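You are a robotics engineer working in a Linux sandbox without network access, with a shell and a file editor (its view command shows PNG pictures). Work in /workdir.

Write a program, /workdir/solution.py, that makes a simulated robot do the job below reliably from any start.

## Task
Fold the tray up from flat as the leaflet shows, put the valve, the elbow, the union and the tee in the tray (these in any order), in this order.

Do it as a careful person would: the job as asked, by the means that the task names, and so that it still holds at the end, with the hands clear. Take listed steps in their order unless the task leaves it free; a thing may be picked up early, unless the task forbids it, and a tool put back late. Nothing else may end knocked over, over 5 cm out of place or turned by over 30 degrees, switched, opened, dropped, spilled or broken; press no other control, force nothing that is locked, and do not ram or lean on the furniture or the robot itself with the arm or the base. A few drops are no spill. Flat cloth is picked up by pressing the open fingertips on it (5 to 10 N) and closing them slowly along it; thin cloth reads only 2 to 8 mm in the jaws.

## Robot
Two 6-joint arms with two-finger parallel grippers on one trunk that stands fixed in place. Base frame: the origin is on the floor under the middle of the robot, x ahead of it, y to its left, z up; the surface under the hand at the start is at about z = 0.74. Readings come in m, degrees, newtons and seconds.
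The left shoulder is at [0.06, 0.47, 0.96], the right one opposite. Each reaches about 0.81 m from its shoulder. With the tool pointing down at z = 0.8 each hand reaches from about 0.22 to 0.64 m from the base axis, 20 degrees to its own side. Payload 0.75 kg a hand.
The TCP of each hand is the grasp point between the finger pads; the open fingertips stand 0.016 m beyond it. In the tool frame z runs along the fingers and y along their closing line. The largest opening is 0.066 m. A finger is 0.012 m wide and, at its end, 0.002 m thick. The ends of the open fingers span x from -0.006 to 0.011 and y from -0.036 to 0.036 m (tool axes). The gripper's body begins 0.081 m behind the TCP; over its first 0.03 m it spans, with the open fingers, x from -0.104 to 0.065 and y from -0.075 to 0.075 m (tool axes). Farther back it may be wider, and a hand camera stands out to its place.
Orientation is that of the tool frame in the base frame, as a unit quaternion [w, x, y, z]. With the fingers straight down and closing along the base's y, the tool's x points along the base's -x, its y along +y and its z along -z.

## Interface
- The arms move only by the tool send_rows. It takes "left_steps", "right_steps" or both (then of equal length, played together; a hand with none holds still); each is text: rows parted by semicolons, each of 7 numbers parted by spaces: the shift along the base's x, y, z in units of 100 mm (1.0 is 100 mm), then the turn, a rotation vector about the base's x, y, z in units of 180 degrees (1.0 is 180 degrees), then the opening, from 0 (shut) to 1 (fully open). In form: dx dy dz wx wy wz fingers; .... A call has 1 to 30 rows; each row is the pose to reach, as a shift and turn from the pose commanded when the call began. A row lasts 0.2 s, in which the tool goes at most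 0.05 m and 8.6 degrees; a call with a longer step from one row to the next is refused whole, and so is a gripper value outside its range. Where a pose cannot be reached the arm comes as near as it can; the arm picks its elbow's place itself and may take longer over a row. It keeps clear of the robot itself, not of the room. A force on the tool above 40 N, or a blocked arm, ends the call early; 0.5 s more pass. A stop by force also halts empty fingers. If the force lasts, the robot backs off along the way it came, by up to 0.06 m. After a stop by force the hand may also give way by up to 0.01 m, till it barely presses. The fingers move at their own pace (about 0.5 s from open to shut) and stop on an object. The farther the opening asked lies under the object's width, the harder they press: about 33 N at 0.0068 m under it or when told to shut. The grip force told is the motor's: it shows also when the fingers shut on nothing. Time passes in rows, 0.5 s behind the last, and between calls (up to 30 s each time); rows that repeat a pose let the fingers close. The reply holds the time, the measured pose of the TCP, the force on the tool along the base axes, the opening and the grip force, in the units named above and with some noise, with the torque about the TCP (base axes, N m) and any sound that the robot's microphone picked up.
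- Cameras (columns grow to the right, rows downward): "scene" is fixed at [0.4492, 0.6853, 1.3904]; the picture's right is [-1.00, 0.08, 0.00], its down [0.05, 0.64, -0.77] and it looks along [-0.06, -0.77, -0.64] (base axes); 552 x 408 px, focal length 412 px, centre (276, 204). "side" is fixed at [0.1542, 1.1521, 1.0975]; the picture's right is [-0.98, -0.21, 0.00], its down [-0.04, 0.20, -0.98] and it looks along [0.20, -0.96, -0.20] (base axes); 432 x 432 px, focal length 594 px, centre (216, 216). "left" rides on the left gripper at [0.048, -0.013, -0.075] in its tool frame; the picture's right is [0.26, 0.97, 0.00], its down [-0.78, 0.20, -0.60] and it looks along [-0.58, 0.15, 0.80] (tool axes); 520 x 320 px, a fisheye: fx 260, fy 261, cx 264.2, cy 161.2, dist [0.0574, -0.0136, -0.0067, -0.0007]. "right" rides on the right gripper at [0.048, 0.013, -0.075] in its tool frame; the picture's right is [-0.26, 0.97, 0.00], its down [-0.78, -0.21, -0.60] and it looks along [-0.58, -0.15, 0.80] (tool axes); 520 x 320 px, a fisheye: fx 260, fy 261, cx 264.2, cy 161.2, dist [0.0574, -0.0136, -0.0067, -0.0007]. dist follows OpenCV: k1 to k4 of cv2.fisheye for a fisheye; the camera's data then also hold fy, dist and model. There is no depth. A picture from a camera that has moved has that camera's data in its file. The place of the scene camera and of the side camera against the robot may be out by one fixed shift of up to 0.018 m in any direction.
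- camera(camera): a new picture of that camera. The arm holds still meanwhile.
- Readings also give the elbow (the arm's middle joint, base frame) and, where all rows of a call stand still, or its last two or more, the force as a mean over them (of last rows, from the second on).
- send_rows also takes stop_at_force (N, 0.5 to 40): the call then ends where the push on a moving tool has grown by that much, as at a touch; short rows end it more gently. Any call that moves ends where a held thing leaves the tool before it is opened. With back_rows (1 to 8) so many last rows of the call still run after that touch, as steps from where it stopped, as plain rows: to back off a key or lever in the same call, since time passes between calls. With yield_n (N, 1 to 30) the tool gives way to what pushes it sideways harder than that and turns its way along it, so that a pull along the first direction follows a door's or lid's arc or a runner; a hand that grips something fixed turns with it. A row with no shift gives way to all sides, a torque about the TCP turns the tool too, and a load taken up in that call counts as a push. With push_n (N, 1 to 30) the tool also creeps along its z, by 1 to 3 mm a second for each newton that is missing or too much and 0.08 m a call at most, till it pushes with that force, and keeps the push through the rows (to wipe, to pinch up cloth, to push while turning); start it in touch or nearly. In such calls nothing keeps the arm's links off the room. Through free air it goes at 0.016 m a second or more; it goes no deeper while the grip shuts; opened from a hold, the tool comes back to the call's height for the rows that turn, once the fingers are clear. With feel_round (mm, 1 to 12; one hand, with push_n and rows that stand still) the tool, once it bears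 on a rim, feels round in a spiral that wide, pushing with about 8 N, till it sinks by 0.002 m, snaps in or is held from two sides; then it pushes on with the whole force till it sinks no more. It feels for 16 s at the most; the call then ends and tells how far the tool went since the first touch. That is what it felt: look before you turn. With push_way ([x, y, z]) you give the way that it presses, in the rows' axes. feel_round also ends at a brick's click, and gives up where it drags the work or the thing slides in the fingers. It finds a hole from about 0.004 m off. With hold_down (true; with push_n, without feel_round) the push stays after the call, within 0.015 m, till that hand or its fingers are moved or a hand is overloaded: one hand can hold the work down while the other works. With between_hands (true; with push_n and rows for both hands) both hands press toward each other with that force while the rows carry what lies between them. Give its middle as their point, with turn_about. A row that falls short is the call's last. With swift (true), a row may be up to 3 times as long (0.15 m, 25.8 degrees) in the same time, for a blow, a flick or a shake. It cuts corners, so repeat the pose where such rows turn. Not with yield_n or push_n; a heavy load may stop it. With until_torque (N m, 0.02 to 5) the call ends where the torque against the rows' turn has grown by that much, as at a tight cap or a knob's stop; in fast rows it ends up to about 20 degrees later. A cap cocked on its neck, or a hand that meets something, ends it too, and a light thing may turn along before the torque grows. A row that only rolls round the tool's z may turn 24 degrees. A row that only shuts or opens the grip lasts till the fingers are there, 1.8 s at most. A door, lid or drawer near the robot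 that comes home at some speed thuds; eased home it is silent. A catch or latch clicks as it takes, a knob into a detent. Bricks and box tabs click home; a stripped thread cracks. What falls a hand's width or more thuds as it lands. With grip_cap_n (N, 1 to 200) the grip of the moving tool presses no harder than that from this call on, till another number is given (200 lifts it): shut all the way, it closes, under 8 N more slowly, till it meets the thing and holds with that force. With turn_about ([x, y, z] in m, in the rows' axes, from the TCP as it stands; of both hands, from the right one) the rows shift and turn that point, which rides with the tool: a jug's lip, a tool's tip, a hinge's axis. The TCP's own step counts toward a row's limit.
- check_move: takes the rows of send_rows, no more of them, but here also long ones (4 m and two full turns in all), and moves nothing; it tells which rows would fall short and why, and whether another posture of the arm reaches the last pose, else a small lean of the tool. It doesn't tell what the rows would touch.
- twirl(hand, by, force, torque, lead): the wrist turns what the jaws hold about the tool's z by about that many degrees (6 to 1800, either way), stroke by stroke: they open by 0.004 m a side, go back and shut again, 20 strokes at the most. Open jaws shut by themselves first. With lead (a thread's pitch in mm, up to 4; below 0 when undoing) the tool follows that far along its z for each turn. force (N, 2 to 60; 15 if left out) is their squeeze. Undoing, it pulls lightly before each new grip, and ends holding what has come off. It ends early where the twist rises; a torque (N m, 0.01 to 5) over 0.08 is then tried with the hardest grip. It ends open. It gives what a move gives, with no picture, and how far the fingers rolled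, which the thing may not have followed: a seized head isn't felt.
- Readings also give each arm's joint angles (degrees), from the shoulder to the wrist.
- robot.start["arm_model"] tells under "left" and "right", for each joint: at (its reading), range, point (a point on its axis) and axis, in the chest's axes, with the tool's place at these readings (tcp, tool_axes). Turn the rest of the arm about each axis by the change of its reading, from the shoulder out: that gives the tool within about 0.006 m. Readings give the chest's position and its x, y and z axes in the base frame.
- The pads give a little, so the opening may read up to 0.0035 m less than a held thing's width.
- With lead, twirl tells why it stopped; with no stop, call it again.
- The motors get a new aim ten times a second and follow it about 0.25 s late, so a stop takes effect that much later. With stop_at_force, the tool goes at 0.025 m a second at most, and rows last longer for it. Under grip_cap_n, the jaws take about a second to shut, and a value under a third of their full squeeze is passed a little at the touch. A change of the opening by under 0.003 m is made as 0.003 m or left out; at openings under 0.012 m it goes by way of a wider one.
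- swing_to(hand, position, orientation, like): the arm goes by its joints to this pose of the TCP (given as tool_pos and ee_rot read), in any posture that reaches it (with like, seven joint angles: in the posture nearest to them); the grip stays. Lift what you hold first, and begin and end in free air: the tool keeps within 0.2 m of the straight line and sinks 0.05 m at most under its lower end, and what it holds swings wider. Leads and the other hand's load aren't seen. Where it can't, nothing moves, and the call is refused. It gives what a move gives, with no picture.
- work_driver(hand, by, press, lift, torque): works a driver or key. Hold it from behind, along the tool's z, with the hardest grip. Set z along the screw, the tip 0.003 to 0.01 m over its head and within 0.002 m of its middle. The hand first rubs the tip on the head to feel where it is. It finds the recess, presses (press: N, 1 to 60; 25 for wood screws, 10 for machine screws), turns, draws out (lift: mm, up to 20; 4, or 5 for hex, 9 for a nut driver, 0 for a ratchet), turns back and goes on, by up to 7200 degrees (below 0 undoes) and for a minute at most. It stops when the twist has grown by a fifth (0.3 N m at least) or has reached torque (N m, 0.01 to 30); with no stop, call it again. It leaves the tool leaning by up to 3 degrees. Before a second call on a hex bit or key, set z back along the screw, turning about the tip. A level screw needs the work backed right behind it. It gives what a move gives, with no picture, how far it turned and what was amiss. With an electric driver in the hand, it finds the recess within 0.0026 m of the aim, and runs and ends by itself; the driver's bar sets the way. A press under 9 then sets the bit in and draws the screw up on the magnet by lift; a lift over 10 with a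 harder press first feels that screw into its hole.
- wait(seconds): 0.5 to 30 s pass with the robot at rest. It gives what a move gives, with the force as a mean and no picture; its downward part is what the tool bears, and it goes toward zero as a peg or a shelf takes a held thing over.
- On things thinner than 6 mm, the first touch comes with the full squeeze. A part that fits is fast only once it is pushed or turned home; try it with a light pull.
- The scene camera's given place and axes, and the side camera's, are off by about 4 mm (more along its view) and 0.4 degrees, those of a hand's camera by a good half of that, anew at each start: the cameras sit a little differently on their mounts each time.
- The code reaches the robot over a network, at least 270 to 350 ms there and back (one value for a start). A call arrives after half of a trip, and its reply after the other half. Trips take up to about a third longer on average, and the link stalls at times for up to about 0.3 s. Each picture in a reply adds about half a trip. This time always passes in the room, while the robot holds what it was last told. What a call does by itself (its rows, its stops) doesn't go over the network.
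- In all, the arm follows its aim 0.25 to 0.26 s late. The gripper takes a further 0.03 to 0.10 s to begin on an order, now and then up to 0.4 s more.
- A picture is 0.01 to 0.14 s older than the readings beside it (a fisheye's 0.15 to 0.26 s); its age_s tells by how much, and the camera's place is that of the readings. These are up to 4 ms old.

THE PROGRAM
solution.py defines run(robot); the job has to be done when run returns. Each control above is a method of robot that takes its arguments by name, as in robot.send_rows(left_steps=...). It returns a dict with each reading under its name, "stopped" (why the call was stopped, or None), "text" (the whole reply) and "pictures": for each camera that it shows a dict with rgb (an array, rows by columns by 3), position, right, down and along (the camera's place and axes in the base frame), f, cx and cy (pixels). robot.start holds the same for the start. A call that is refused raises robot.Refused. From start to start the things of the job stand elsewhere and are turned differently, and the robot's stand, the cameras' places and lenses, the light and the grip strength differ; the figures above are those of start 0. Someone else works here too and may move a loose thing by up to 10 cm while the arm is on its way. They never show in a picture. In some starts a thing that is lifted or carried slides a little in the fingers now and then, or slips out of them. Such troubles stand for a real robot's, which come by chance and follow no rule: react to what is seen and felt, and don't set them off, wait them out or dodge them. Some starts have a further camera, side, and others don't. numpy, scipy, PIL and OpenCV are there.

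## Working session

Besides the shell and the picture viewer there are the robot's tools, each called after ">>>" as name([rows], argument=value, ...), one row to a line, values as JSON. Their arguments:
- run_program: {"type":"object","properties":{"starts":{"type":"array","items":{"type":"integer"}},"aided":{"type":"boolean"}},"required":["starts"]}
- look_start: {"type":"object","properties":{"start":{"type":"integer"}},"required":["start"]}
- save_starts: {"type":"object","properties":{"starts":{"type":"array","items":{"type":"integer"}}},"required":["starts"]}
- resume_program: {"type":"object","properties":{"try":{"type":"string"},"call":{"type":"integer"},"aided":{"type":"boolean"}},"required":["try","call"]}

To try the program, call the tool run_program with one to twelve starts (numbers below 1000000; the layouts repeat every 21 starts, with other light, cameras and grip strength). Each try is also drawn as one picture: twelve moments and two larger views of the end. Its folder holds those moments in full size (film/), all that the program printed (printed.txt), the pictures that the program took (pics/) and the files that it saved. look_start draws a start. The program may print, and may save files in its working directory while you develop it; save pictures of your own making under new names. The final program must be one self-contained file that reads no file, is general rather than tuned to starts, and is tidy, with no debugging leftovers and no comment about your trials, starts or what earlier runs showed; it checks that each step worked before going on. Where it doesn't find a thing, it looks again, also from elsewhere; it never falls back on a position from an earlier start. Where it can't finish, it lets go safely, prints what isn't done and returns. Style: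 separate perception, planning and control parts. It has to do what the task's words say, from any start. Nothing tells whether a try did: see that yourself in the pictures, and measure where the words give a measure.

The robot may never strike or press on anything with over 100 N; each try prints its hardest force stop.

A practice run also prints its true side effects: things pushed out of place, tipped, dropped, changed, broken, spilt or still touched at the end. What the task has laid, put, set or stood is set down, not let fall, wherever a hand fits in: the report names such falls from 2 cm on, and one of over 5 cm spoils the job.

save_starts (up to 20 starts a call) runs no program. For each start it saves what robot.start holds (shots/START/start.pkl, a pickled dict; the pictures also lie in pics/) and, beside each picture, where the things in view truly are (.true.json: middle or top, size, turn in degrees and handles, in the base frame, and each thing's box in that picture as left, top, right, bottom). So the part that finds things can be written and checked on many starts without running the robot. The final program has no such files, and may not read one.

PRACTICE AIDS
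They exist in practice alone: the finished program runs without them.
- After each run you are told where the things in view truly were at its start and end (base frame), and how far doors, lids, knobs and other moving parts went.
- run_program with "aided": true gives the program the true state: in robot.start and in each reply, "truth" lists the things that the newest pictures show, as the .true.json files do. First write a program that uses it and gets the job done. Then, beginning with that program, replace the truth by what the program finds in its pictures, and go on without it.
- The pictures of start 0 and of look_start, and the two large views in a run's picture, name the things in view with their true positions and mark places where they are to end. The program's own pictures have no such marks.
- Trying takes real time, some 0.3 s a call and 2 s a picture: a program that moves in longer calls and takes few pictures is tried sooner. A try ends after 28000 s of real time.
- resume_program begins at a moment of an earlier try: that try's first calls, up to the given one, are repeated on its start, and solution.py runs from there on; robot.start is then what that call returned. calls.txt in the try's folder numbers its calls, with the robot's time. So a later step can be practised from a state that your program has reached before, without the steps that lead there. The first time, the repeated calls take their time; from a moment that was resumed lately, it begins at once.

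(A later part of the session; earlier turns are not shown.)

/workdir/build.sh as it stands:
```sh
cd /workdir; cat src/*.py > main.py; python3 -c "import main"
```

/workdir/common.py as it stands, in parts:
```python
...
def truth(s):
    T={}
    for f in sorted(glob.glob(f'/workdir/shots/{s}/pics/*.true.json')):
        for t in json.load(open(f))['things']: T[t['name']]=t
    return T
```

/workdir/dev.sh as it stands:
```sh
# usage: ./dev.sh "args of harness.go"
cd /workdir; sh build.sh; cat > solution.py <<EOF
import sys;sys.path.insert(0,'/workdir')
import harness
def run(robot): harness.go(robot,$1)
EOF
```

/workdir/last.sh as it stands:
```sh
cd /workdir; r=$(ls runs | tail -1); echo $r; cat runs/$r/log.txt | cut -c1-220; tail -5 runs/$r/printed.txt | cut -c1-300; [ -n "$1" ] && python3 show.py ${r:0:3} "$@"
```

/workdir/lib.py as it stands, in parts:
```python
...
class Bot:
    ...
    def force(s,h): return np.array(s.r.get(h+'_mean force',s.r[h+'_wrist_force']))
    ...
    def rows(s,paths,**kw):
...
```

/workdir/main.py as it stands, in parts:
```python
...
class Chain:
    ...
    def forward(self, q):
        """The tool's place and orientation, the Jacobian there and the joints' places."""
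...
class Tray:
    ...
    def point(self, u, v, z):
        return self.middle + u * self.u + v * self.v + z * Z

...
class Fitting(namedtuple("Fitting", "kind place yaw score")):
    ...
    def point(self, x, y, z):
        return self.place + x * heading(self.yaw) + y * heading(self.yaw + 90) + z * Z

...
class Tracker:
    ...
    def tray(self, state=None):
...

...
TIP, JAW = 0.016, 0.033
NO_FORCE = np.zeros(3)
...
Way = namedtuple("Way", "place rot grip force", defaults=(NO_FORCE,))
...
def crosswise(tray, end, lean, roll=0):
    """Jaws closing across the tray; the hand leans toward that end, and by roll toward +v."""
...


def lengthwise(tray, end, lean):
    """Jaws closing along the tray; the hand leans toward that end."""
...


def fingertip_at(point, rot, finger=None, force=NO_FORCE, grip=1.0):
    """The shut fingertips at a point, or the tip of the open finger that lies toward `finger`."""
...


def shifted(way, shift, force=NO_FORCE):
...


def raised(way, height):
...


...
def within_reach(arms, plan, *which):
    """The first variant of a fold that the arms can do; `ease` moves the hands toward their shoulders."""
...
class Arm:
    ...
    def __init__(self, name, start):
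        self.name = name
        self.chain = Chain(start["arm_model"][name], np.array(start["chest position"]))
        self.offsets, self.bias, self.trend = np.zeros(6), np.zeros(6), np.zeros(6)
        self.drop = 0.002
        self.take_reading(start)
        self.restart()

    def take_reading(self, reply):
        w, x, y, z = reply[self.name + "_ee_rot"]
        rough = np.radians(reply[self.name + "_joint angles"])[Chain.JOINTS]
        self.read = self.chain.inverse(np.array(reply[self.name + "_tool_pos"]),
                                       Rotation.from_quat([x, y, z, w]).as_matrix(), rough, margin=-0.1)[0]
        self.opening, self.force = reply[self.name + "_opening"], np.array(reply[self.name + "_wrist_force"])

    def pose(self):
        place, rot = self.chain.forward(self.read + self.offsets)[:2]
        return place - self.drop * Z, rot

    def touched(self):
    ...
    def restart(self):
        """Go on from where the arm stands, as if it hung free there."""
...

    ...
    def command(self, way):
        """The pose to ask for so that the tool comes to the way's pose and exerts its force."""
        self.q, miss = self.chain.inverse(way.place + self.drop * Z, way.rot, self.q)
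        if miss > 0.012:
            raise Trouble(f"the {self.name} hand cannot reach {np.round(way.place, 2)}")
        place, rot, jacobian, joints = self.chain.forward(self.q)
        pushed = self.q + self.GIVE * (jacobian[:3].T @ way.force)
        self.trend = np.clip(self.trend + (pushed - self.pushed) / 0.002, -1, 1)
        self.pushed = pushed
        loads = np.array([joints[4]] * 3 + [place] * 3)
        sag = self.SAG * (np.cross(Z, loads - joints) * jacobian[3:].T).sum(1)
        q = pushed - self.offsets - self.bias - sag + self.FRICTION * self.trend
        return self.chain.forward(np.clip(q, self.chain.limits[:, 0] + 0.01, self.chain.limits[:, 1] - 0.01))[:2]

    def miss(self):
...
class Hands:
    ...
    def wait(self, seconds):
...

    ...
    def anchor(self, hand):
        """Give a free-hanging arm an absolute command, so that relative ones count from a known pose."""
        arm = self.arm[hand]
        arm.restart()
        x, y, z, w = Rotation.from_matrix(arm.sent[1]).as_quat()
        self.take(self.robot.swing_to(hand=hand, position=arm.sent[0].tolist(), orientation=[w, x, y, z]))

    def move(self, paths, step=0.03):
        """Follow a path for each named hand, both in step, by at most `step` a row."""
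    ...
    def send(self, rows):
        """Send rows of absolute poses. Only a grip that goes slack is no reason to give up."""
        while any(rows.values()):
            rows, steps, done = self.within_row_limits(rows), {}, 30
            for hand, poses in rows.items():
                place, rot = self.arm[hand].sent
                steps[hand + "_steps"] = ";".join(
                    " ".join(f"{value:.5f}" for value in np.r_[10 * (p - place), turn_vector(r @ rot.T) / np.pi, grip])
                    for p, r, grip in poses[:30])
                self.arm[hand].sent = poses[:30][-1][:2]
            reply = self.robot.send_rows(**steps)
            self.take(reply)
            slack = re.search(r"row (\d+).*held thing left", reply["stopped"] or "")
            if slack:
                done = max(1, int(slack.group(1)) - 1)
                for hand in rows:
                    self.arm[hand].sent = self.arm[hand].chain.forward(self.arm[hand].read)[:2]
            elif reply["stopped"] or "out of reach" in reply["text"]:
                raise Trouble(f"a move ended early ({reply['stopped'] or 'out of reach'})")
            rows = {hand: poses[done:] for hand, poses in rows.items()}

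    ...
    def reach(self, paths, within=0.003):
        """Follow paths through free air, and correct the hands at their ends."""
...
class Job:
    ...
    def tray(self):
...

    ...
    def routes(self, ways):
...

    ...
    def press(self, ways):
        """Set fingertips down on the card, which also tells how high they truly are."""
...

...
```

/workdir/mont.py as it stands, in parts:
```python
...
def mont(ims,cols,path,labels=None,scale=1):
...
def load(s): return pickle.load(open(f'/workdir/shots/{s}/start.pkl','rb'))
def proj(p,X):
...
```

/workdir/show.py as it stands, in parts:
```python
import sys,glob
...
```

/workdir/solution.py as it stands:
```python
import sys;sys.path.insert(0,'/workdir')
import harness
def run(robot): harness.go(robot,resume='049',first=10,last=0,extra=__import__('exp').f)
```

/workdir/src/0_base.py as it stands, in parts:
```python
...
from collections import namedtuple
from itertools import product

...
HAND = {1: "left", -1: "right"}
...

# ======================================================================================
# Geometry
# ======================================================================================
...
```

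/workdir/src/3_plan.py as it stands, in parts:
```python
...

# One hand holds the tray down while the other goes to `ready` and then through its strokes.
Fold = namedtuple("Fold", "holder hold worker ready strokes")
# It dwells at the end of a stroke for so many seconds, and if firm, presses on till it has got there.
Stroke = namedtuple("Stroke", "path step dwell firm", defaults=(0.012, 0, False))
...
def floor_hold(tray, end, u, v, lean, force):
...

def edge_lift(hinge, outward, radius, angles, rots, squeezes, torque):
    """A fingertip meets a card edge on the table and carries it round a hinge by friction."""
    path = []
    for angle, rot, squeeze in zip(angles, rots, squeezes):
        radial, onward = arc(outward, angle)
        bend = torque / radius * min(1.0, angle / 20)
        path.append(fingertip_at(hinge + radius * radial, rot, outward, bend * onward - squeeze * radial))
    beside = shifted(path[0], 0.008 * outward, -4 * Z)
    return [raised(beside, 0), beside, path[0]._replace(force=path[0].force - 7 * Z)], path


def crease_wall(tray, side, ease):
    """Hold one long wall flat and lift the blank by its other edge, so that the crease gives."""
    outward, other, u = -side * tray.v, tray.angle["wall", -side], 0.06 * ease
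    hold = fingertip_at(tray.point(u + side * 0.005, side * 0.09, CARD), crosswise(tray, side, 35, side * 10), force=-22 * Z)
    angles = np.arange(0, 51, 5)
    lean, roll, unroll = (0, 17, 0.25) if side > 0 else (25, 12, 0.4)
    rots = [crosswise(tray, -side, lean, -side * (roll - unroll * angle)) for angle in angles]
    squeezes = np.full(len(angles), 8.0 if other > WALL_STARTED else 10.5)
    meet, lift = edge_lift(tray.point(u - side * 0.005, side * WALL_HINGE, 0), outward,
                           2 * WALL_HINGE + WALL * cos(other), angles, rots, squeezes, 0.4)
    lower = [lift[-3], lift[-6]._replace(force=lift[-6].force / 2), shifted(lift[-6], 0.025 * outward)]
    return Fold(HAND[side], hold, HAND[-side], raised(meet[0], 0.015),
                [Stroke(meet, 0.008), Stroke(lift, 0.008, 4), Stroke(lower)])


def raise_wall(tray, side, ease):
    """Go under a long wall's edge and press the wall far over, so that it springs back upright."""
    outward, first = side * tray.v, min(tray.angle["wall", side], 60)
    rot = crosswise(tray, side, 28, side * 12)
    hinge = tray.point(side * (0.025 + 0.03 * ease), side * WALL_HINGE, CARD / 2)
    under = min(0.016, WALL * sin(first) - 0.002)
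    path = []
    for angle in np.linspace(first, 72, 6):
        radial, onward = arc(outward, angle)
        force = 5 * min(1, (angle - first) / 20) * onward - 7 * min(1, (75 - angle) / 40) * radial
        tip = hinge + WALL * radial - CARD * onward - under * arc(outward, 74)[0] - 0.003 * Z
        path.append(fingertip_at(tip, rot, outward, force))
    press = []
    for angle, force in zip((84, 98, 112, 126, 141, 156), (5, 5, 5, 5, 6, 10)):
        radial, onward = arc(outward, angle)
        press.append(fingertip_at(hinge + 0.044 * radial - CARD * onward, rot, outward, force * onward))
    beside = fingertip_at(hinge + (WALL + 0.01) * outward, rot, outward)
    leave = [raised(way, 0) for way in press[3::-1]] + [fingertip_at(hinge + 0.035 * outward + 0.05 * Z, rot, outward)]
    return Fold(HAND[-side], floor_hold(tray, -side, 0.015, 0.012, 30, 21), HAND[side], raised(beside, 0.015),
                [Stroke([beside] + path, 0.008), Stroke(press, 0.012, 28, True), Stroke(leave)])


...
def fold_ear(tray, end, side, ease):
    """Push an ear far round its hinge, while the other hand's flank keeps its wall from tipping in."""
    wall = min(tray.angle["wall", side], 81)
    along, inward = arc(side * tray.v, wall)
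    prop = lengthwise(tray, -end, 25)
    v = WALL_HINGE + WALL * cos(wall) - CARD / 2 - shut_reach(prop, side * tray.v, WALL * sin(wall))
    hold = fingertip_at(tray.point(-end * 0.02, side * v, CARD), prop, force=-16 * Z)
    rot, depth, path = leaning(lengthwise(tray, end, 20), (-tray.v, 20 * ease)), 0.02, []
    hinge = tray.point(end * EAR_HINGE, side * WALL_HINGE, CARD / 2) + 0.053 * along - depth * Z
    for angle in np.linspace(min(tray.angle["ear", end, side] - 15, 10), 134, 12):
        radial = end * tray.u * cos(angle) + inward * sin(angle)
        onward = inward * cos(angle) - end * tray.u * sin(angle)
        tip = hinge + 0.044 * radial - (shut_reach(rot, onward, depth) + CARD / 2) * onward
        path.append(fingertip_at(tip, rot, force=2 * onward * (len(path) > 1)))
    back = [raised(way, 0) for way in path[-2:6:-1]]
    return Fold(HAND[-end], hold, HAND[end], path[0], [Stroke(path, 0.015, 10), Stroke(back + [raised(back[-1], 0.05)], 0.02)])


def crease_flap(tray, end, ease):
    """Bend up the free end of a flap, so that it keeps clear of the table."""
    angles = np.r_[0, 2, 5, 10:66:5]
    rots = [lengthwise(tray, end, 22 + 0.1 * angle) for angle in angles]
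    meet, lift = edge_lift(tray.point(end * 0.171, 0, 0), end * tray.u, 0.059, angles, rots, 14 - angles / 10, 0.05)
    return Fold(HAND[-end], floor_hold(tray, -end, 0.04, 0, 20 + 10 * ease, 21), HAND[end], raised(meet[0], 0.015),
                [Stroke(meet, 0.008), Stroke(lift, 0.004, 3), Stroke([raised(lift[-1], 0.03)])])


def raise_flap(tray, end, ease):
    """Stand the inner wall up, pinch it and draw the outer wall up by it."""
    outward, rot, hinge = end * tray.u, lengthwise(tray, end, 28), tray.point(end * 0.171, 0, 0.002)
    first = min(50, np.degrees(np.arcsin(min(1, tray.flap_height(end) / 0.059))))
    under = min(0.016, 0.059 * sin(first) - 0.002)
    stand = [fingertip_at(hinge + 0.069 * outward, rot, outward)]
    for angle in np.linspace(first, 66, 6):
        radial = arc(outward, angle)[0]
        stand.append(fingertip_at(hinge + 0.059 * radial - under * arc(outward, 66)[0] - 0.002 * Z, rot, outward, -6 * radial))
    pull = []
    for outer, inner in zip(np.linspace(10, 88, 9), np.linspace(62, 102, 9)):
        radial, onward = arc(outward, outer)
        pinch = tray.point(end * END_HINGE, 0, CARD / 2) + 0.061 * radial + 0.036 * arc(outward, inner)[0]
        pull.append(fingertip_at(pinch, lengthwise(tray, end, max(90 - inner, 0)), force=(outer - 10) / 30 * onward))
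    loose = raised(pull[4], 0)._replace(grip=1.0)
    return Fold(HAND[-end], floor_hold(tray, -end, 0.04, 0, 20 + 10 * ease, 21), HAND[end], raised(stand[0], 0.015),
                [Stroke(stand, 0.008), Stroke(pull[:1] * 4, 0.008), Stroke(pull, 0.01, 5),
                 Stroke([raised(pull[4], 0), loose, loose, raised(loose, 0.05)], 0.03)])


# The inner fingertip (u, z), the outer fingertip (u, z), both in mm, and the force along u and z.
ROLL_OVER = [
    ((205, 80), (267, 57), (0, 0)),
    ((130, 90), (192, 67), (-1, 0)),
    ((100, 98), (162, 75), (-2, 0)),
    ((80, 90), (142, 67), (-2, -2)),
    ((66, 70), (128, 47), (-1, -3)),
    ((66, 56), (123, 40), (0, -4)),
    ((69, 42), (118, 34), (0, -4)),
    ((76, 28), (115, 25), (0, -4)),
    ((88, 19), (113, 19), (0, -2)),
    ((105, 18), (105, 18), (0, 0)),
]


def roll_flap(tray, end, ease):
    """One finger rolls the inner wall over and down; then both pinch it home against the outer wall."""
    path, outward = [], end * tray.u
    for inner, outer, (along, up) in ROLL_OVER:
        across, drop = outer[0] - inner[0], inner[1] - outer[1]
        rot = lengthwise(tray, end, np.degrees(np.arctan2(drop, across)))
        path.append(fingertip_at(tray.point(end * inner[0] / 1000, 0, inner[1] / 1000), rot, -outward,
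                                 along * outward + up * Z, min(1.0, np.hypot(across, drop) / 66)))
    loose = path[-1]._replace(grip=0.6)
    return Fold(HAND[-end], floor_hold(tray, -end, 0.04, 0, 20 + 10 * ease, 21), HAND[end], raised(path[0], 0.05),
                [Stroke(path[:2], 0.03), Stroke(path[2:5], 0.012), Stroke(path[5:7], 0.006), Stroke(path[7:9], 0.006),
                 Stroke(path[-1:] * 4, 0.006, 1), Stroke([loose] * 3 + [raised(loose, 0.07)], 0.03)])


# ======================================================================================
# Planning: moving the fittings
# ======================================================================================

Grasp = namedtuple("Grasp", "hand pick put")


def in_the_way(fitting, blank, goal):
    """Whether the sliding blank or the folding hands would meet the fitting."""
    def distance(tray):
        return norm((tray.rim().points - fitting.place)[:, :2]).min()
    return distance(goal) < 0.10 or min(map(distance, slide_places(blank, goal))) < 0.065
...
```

```bash
cd /workdir; python3 - <<'EOF'
s=open('src/4_control.py').read()
s=s.replace('''        self.trend = np.zeros(6)
        self.sent = self.command(self.goal)
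''','''        self.trend = np.zeros(6)
        self.sent = self.hanging()

    def sag(self, q):
        place, _, jacobian, joints = self.chain.forward(q)
        loads = np.array([joints[4]] * 3 + [place] * 3)
        return self.SAG * (np.cross(Z, loads - joints) * jacobian[3:].T).sum(1)

    def pose_to_ask(self, q):
        q = q - self.offsets - self.bias - self.sag(self.q)
        return self.chain.forward(np.clip(q, self.chain.limits[:, 0] + 0.01, self.chain.limits[:, 1] - 0.01))[:2]

    def hanging(self):
        """The pose to ask for so that the tool stays where it is and exerts no force."""
        return self.pose_to_ask(self.read + self.offsets)
''')
s=s.replace('''        place, rot, jacobian, joints = self.chain.forward(self.q)
        pushed = self.q + self.GIVE * (jacobian[:3].T @ way.force)
        self.trend = np.clip(self.trend + (pushed - self.pushed) / 0.002, -1, 1)
        self.pushed = pushed
        loads = np.array([joints[4]] * 3 + [place] * 3)
        sag = self.SAG * (np.cross(Z, loads - joints) * jacobian[3:].T).sum(1)
        q = pushed - self.offsets - self.bias - sag + self.FRICTION * self.trend
        return self.chain.forward(np.clip(q, self.chain.limits[:, 0] + 0.01, self.chain.limits[:, 1] - 0.01))[:2]
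''','''        pushed = self.q + self.GIVE * (self.chain.forward(self.q)[2][:3].T @ way.force)
        self.trend = np.clip(self.trend + (pushed - self.pushed) / 0.002, -1, 1)
        self.pushed = pushed
        return self.pose_to_ask(pushed + self.FRICTION * self.trend)
''')
s=s.replace('''        arm = self.arm[hand]
        arm.restart()
        x, y, z, w''','''        arm = self.arm[hand]
        arm.sent = arm.hanging()
        x, y, z, w''')
s=s.replace('''"""Give a free-hanging arm an absolute command, so that relative ones count from a known pose."""''','''"""Give the arm an absolute command to stay, so that relative ones count from a known pose."""''')
s=s.replace('''                done = max(1, int(slack.group(1)) - 1)
                for hand in rows:
                    self.arm[hand].sent = self.arm[hand].chain.forward(self.arm[hand].read)[:2]
''','''                done, count = max(1, int(slack.group(1)) - 1), max(map(len, rows.values())) + 1
                for hand, arm in self.arm.items():
                    poses = rows.get(hand, [arm.sent + (arm.goal.grip,)])
                    rows[hand] = poses + poses[-1:] * (count - len(poses))
                    self.anchor(hand)
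''')
open('src/4_control.py','w').write(s)
EOF
cat > exp.py <<'EOF'
from main import *
def f(job,P):
    H=job.hands;end=1
    fold=within_reach(H.arm,roll_flap,job.tray,end);hold=fold.hold;W=fold.worker;tray=job.tray;A=H.arm[W]
    H.reach(job.routes({fold.holder: raised(hold, 0.015), fold.worker: fold.ready}))
    job.press({fold.holder: hold._replace(force=-12 * Z)});H.move({fold.holder:[hold]},0.012)
    s=fold.strokes
    for k in s[:3]:H.move({W:k.path},k.step)
    def pinch(z,w,down): return Way(tray.point(end*0.105,0,z+TIP),lengthwise(tray,end,0),w/66,-down*Z)
    def go(*ways,**k):
        H.move({W:list(ways)},0.005,**k);print('    open',A.opening,P.last[W+'_finger_force'],'holder',P.last[fold.holder+'_wrist_force'])
        if 'click' in H.heard: print('CLICK');return True
    def seq():
        yield go(shifted(pinch(0.036,26,3),-0.005*tray.u,-3*Z))
        yield go(pinch(0.036,17,3))
        yield go(pinch(0.035,17,7))
        H.wait(15)
        yield go(pinch(0.035,17,7))
        yield go(pinch(0.034,24,0),shifted(pinch(0.024,28,0),-0.004*tray.u),shifted(pinch(0.017,28,0),-0.005*tray.u))
        yield go(pinch(0.017,12,0),pinch(0.017,0,0))
        yield go(*[pinch(0.017,7,0)]*4)
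        yield go(pinch(0.016,7,8))
        yield go(*[pinch(0.013,0,0)]*3,pinch(0.012,0,16))
        H.wait(5)
        yield go(pinch(0.012,0,16))
    for r in seq():
        if r:break
    go(raised(A.goal,0))
    go(*[A.goal._replace(grip=0.6,force=NO_FORCE)]*3)
    go(raised(A.goal,0.07))
    if P.tray().angle['outer',end]<80:return
    top=fingertip_at(tray.point(end*0.105,0,0.061),crosswise(tray,end,0))
    H.reach({W:[raised(top,0.02)]})
    for F in (5,12,20,26):
        if go(top._replace(force=-F*Z)):break
    go(raised(top,0.04))
EOF
sh dev.sh "resume='049',first=10,last=0,extra=__import__('exp').f"
```

```text
(no output)
```

>>> resume_program(try="049_start0", call=155, aided=true)

```text
start 0: the program ran to its end; ended at 513 s after 24 calls; force stops 0; side effects: van tray is still touched; picture: runs/051_start0/film.png
truly, at the start (base frame, m): tray middle [0.347, -0.01, 0.741], turned 78.0 degrees; valve middle [0.398, 0.339, 0.763], turned 95.0 degrees; tray inside top [0.344, -0.009, 0.743], turned 78.0 degrees; elbow middle [0.296, -0.331, 0.752], turned -92.0 degrees; union middle [0.54, 0.269, 0.761], turned 174.0 degrees; tee middle [0.375, -0.342, 0.752], turned 66.0 degrees; tray right outer wall middle [0.375, 0.125, 0.741], turned to 0.0 degrees (shut 90.0, open 0.0); tray right wall top middle [0.382, 0.156, 0.741], turned to 0.0 degrees (shut 90.0, open 0.0); tray right back ear middle [0.278, 0.144, 0.741], turned to 0.0 degrees (shut 90.0, open 0.0); tray right inner wall middle [0.388, 0.188, 0.741], turned to 0.0 degrees (shut 90.0, open 0.0); tray back wall middle [0.249, 0.01, 0.741], turned to -0.0 degrees (shut 90.0, open 0.0); tray right front ear middle [0.472, 0.104, 0.741], turned to 0.0 degrees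 (shut 90.0, open 0.0); tray front wall middle [0.446, -0.03, 0.741], turned to 0.0 degrees (shut 90.0, open 0.0); tray left outer wall middle [0.32, -0.145, 0.741], turned to 0.0 degrees (shut 90.0, open 0.0); tray left wall top middle [0.313, -0.176, 0.741], turned to 0.0 degrees (shut 90.0, open 0.0); tray left inner wall middle [0.307, -0.208, 0.741], turned to 0.0 degrees (shut 90.0, open 0.0)
truly, at the end (base frame, m): tray middle [0.419, -0.004, 0.741], turned 101.0 degrees; valve middle [0.398, 0.339, 0.763], turned 95.0 degrees; tray inside top [0.415, -0.005, 0.743], turned 101.0 degrees; elbow middle [0.296, -0.331, 0.752], turned -92.0 degrees; union middle [0.54, 0.269, 0.761], turned 174.0 degrees; tee middle [0.375, -0.342, 0.752], turned 66.0 degrees; tray right wall top middle [0.399, 0.099, 0.8], turned to 82.7 degrees (shut 90.0, open 0.0); tray left back ear middle [0.401, -0.116, 0.77], turned to 88.9 degrees (shut 90.0, open 0.0); tray left front ear middle [0.48, -0.101, 0.77], turned to 86.2 degrees (shut 90.0, open 0.0); tray front wall middle [0.49, 0.01, 0.771], turned to 88.1 degrees (shut 90.0, open 0.0); tray right inner wall middle [0.399, 0.095, 0.772], turned to 96.6 degrees (shut 90.0, open 0.0); tray back wall middle [0.348, -0.019, 0.771], turned to 88.1 degrees (shut 90.0, open 0.0); tray right outer wall middle [0.398, 0.102, 0.771], turned to 89.5 degrees (shut 90.0, open 0.0); tray left outer wall middle [0.447, -0.139, 0.742], turned to 0.5 degrees (shut 90.0, open 0.0); tray right back ear middle [0.359, 0.091, 0.77], turned to 89.6 degrees (shut 90.0, open 0.0); tray right front ear middle [0.438, 0.107, 0.77], turned to 89.6 degrees (shut 90.0, open 0.0)
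truly, parts that move: tray right outer wall turns from 90 (shut) to 0 (open) degrees: 0 at the start, 0 to 90.5 on the way, 89.5 at the end; tray right wall top turns from 90 (shut) to 0 (open) degrees: 0 at the start, 0 to 98.5 on the way, 82.7 at the end; tray right back ear turns from 90 (shut) to 0 (open) degrees: 0 at the start, 0 to 90.5 on the way, 89.6 at the end; tray right inner wall turns from 90 (shut) to 0 (open) degrees: 0 at the start, -0.4 to 104.3 on the way, 96.6 at the end; tray back wall turns from 90 (shut) to 0 (open) degrees: -0 at the start, -0 to 88.1 on the way, 88.1 at the end; tray right front ear turns from 90 (shut) to 0 (open) degrees: 0 at the start, 0 to 90.1 on the way, 89.6 at the end; tray front wall turns from 90 (shut) to 0 (open) degrees: 0 at the start, 0 to 88.1 on the way, 88.1 at the end; tray left outer wall turns from 90 (shut) to 0 (open) degrees: 0 at the start, 0 to 0.5 on the way, 0.5 at the end
```

```bash
cd /workdir; ./last.sh | tail -70
```

```text
051_start0
== step 10 at call 155 t=448.0
[156] r e=[-1  2  0]/0.3 d4 l e=[-1  1  3]/0.4 d2 (419 -4 11.5) W 86 84 E 86 90 86 89 L 50? 16 -0 R 0 0 -0?
[157] l e=[ 1  0 -2]/0.4 d2 (419 -4 11.5) W 86 84 E 86 90 86 89 L 50? 16 -0 R 0 0 -0?
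[158] r e=[-2  0  0]/0.2 d4 F=[-2 -1 19] (419 -4 11.5) W 86 84 E 86? 90 86 89 L 50 16 -0 R 0 0 -0?
[159] r e=[-2  0  0]/0.1 d4 F=[-2  0 26] (419 -4 11.5) W 86 84 E 86? 90 86 89 L 50 16 -0 R 0 0 -0?
[160] l e=[ 0  0 -1]/0.4 d2 F=[ 3 -1  1] (419 -4 11.5) W 86 84 E 87 90 86 89 L 71 22 2 R 0 0? -0?
[161] l e=[ 1  1 -3]/0.5 d2 F=[ 4 -2  3] (419 -4 11.5) W 86 84 E 90 90 86 89 L 90 72 11 R 0 0? -0?
[162] l e=[0 1 0]/0.5 d2 F=[3 0 4] (419 -4 11.5) W 86 86 E 90 90 86 89 L 88 98 22 R 0 0? -0?
[163] l e=[0 1 0]/0.4 d2 F=[ 2 -2  3] (419 -4 11.5) W 86 86 E 90 90 86 89 L 89 98 49 R 0 0? -0?
    open 0.0254 2.2 holder [0.3, -1.1, 28.4]
[164] l e=[-2  1  0]/0.7 d2 F=[-8  3  0] (419 -4 11.5) W 86 86 E 90 90 86 89 L 89 98 63 R 0 0? -0?
    open 0.0181 3.9 holder [0.5, -1.7, 29.5]
[165] l e=[-2  1  0]/0.8 d2 F=[-5  1  9] (419 -4 11.5) W 86 86 E 90 90 86 89 L 89 98 63 R 0 0? -0?
    open 0.0181 4.2 holder [0.3, -0.8, 28.6]
[167] l e=[-2  0  0]/0.7 d2 F=[-5  0 10] (419 -4 11.5) W 86 86 E 90 90 86 89 L 89 98 63 R 0 0? -0?
    open 0.0182 4.5 holder [1.8, -1.3, 28.5]
[168] l e=[-2  4  4]/0.8 d2 (419 -4 11.5) W 86 86 E 90 90 86 89 L 90 98 58 R 0 0? -0?
    open 0.0269 1.5 holder [0.7, -1.1, 30.1]
[169] l e=[-3  4  4]/0.9 d2 (419 -4 11.5) W 86 86 E 90 90 86 89 L 89 86 79 R 0 0? -0?
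    open 0.019 26.4 holder [0.1, -2.0, 29.6]
[170] l e=[-1  4  5]/0.7 d2 (419 -4 11.5) W 86 86 E 90 90 86 89 L 90 70 104 R 0 0? -0?
    open 0.0125 20.9 holder [1.5, -1.2, 28.4]
   !! 171 heard: click, click
[171] l e=[2 4 3]/0.6 d2 F=[ 0  1 15] (419 -4 11.5) W 86 86 E 90 90 86 89 L 90 82 98 R 0 0? -0?
    open 0.0091 12.8 holder [0.3, -0.4, 29.1]
CLICK
[172] l e=[2 4 2]/0.6 d2 (419 -4 11.5) W 88 88 E 90 90 86 89 L 90 82 98 R 0 0? -0?
    open 0.009 10.0 holder [-0.1, -1.9, 30.6]
CLICK
[173] l e=[-1  5  5]/0.7 d2 (419 -4 11.5) W 88 88 E 90 90 86 89 L 90 82 97 R 0 0? -0?
    open 0.0398 0.1 holder [1.5, -1.4, 28.6]
CLICK
[174] l e=[2 3 1]/0.5 d2 (419 -4 11.5) W 88 88 E 90 90 86 89 L 90 82 97 R 0 0? -0?
    open 0.0398 0.1 holder [-0.1, -2.1, 29.5]
CLICK
[175] l e=[ 2  4 -2]/0.8 d2 (419 -4 11.5) W 88 88 E 90 90 86 89 L 90 82 97 R 0 0? -0?
[176] l e=[-2 -2 -1]/0.4 d2 (419 -4 11.5) W 88 88 E 90 90 86 89 L 90 82 97 R 0 0? -0?
[177] l e=[ 1 -2  0]/0.6 d2 (419 -4 11.5) W 88 88 E 90 90 86 89 L 90 82 97 R 0 0? -0?
[178] l e=[ 2 -2  1]/0.6 d2 F=[ 3 -2 10] (419 -4 11.5) W 88 88 E 90 90 86 89 L 90 83 97 R 0 0? -0?
    open 0.0 26.0 holder [1.0, -0.6, 27.4]
CLICK
[179] l e=[0 0 2]/0.5 d2 (419 -4 11.5) W 88 88 E 90 90 86 89 L 90 83 97 R 0 0? -0?
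    open 0.0 26.2 holder [0.7, -0.8, 28.4]
CLICK
```

```bash
cd /workdir
cat fdata.py common.py mont.py | head -120; ls runs/0[34]*/st/pic*.pkl | wc -l
```

```text
import pickle,glob,json,os,numpy as np,cv2
import main as M
from common import truth
class FakeArm: pass
def view_of(d):
    v=M.View(d['cam'],d['pic']);v.mount=d.get('mount')
    if 'state' in d:
        t=M.Tracker();t.state=d['state'];t.aim(v)
    v.learn_colours();return v
def load(f): return pickle.load(open(f,'rb'))
KINDS=('valve','union','elbow','tee')
import json,glob,numpy as np
def truth(s):
    T={}
    for f in sorted(glob.glob(f'/workdir/shots/{s}/pics/*.true.json')):
        for t in json.load(open(f))['things']: T[t['name']]=t
    return T
import sys,cv2,numpy as np,pickle
def mont(ims,cols,path,labels=None,scale=1):
    h=max(i.shape[0] for i in ims);w=max(i.shape[1] for i in ims)
    rows=(len(ims)+cols-1)//cols
    M=np.zeros((rows*h,cols*w,3),np.uint8)
    for k,i in enumerate(ims):
        if i.ndim==2:i=np.dstack([i]*3)
        i=np.ascontiguousarray(i).copy()
        if labels: cv2.putText(i,str(labels[k]),(4,16),0,0.55,(255,0,0),2)
        r,c=divmod(k,cols);M[r*h:r*h+i.shape[0],c*w:c*w+i.shape[1]]=i
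    if scale!=1:M=cv2.resize(M,None,fx=scale,fy=scale,interpolation=cv2.INTER_CUBIC if scale>1 else cv2.INTER_AREA)
    cv2.imwrite(path,M[...,::-1])
def load(s): return pickle.load(open(f'/workdir/shots/{s}/start.pkl','rb'))
def proj(p,X):
    d=np.asarray(X)-p['position'];x,y,z=d@p['right'],d@p['down'],d@p['along']
    if p.get('model')=='fisheye':
        r=np.hypot(x,y)+1e-12;t=np.arctan2(r,z);k=p['dist'];t2=t*t
        td=t*(1+t2*(k[0]+t2*(k[1]+t2*(k[2]+t2*k[3]))))
        return np.stack([p['cx']+p['f']*td*x/r,p['cy']+p['fy']*td*y/r],-1)
    return np.stack([p['cx']+p['f']*x/z,p['cy']+p['f']*y/z],-1)
def top(p,z=0.74,x=(0.1,0.85),y=(-0.6,0.6),res=0.003):
    X,Y=np.meshgrid(np.arange(x[1],x[0],-res),np.arange(y[1],y[0],-res),indexing='ij')
    uv=proj(p,np.stack([X,Y,0*X+z],-1)).astype(np.float32)
    return cv2.remap(p['rgb'],uv[...,0]-.5,uv[...,1]-.5,cv2.INTER_LINEAR)
128
```

View /workdir/runs/051_start0/film.png

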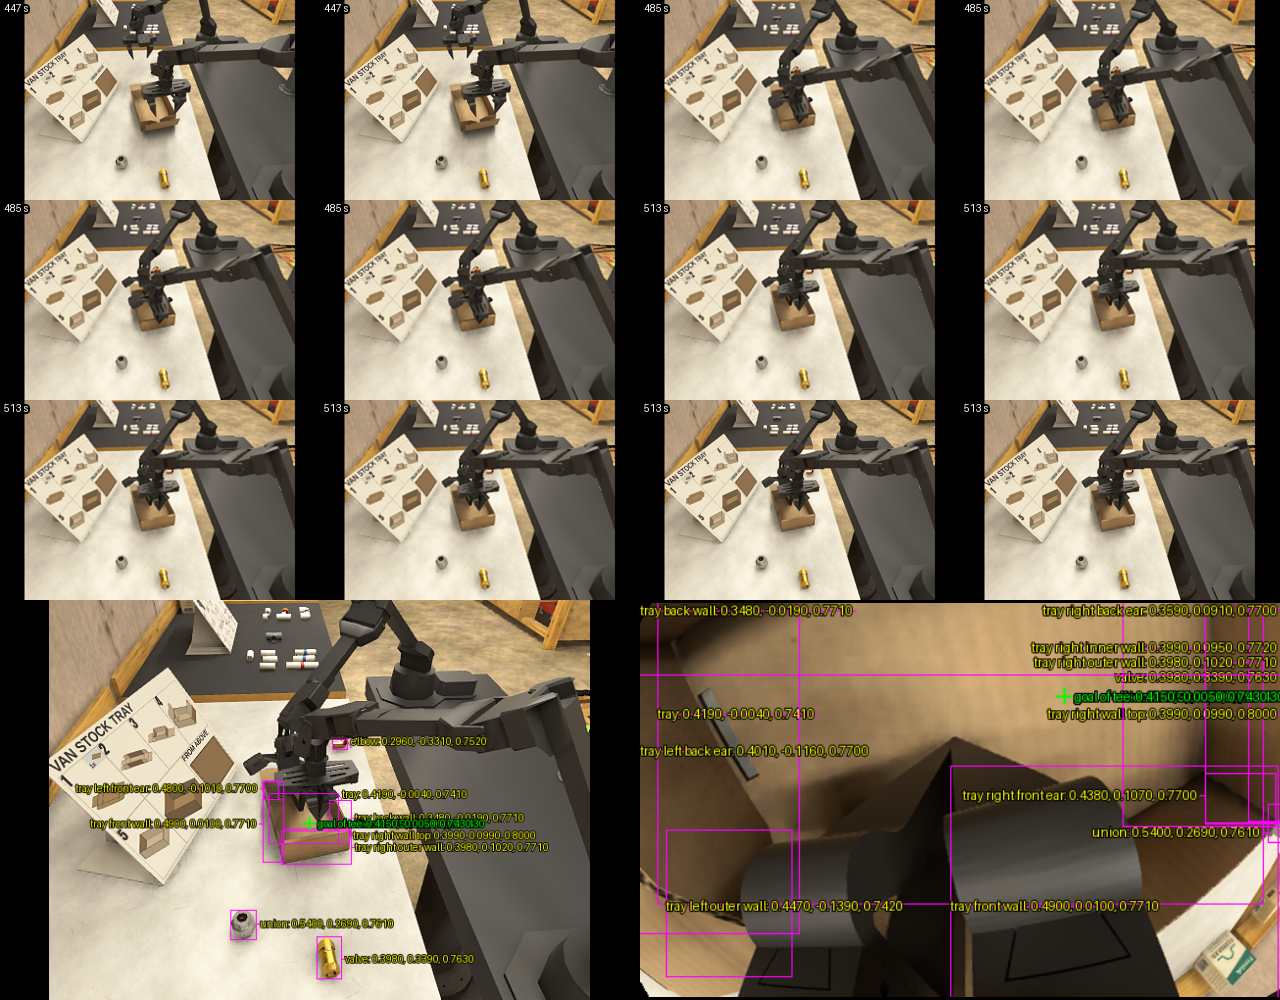

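```bash
cd /workdir; python3 - <<'EOF'
s=open('src/3_plan.py').read()
a=s.index('# The inner fingertip (u, z), the outer');b=s.index('# ======================================================================================\n# Planning: moving')
s=s[:a]+'''# The inner fingertip (u, z), the outer fingertip (u, z), both in mm, and the force along u and z.
ROLL_OVER = [
    ((205, 80), (267, 57), (0, 0)),
    ((130, 90), (192, 67), (-1, 0)),
    ((100, 98), (162, 75), (-2, 0)),
    ((80, 90), (142, 67), (-2, -2)),
    ((66, 70), (128, 47), (-1, -3)),
    ((66, 56), (123, 40), (0, -4)),
    ((69, 42), (118, 34), (0, -4)),
]


def end_wall_pinch(tray, end, u, z, gap, down=0):
    """Fingertips astride the doubled end wall; u, z and their gap are in mm."""
    return Way(tray.point(end * u / 1000, 0, z / 1000 + TIP), lengthwise(tray, end, 0), gap / 66, -down * Z)


def pinch_home(tray, end):
    """Pinch low, so that the tabs pass over the floor, and push them down into their slots."""
    pinch = partial(end_wall_pinch, tray, end)
    low = [pinch(101, 24, 28), pinch(100, 17, 28), pinch(105, 17, 12), pinch(105, 17, 0)] + [pinch(105, 17, 7)] * 4
    hard = [pinch(105, 13, 0)] * 3 + [pinch(105, 12, 0, 16)]
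    strokes = [Stroke(low, 0.005), Stroke([pinch(105, 16, 7, 8)], 0.005, 2), Stroke(hard, 0.005, 6)]
    return strokes, [pinch(105, 17, 7)] + [pinch(103, 17, 40)] * 3 + [pinch(103, 85, 40)]


def roll_flap(tray, end, ease):
    """One finger rolls the inner wall over and down; the top creases are left to set; then it is latched."""
    path, outward, pinch = [], end * tray.u, partial(end_wall_pinch, tray, end)
    for inner, outer, (along, up) in ROLL_OVER:
        across, drop = outer[0] - inner[0], inner[1] - outer[1]
        rot = lengthwise(tray, end, np.degrees(np.arctan2(drop, across)))
        path.append(fingertip_at(tray.point(end * inner[0] / 1000, 0, inner[1] / 1000), rot, -outward,
                                 along * outward + up * Z, min(1.0, np.hypot(across, drop) / 66)))
    squeeze = [pinch(100, 36, 26, 3), pinch(105, 36, 17, 3), pinch(105, 35, 17, 7)]
    strokes, leave = pinch_home(tray, end)
    strokes = [Stroke(path[:2], 0.03), Stroke(path[2:5]), Stroke(path[5:], 0.006), Stroke(squeeze, 0.005, 15),
               Stroke([pinch(105, 34, 24)], 0.005)] + strokes
    return Fold(HAND[-end], end_hold(tray, end, ease), HAND[end], raised(path[0], 0.05), strokes, leave)


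def pinch_flap(tray, end, ease):
    """Pinch a doubled end wall again that stands, but has not latched."""
    return Fold(HAND[-end], end_hold(tray, end, ease), HAND[end], end_wall_pinch(tray, end, 98, 75, 44),
                *pinch_home(tray, end))


def press_flap(tray, end, ease):
    """Press on the top of a doubled end wall, over each of its tabs."""
    tops = [fingertip_at(tray.point(end * 0.105, v, 0.061), crosswise(tray, end, 10 * ease)) for v in (0, 0.03, -0.03)]
    strokes = [Stroke([raised(top, 0.012), top, top._replace(force=-22 * Z)], 0.008, 4) for top in tops]
    for stroke, before in zip(strokes[1:], tops):
        stroke.path[:0] = [before, raised(before, 0.012)]
    return Fold(HAND[-end], end_hold(tray, end, ease), HAND[end], raised(tops[0], 0.02), strokes, [])


'''+s[b:]
s=s.replace('''# One hand holds the tray down while the other goes to `ready` and then through its strokes.
Fold = namedtuple("Fold", "holder hold worker ready strokes")''','''# One hand holds the tray down while the other goes to `ready`, through its strokes, and leaves.
Fold = namedtuple("Fold", "holder hold worker ready strokes leave")''')
s=s.replace('''def edge_lift(''','''def end_hold(tray, end, ease):
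    return floor_hold(tray, -end, 0.04, 0, 20 + 6 * ease, 21)


def edge_lift(''')
s=s.replace("floor_hold(tray, -end, 0.04, 0, 20 + 10 * ease, 21)","end_hold(tray, end, ease)")
s=s.replace("[Stroke(meet, 0.008), Stroke(lift, 0.008, 4), Stroke(lower)])","[Stroke(meet, 0.008), Stroke(lift, 0.008, 4)], lower)")
s=s.replace("Stroke(press, 0.012, 28, True), Stroke(leave)])","Stroke(press, 0.012, 28, True)], leave)")
s=s.replace("[Stroke(path, 0.015, 10), Stroke(back + [raised(back[-1], 0.05)], 0.02)])","[Stroke(path, 0.015, 10)], back + [raised(back[-1], 0.05)])")
s=s.replace("Stroke(lift, 0.004, 3), Stroke([raised(lift[-1], 0.03)])])","Stroke(lift, 0.004, 3)], [raised(lift[-1], 0.03)])")
s=s.replace('''Stroke(pull, 0.01, 5),
                 Stroke([raised(pull[4], 0), loose, loose, raised(loose, 0.05)], 0.03)])''','''Stroke(pull, 0.01, 5)],
                [raised(pull[4], 0), loose, loose, raised(loose, 0.05)])''')
open('src/3_plan.py','w').write(s)
s=open('src/0_base.py').read()
s=s.replace("from itertools import product","from functools import partial\nfrom itertools import product")
open('src/0_base.py','w').write(s)
EOF
python3 - <<'EOF'
import sys;sys.path.insert(0,'/workdir')
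import glob,pickle,numpy as np,cv2
from mont import *
from common import truth
ims=[];lab=[]
for s in range(0,41,2):
    d=load(s);T=truth(s)
    for k in('valve','union','elbow','tee'):
        if k not in T: ims.append(np.zeros((96,96,3),np.uint8));lab.append('');continue
        p=d['pictures']['scene'];q=proj(p,T[k]['centre'] if 'centre' in T[k] else T[k]['middle'])
        c=cv2.getRectSubPix(p['rgb'],(48,48),tuple(map(float,q)))
        ims.append(cv2.resize(c,(96,96),interpolation=cv2.INTER_CUBIC));lab.append(s if k=='valve' else '')
mont(ims,12,'/workdir/v/fit_scene.png',lab)
EOF
```

```text
(no output)
```

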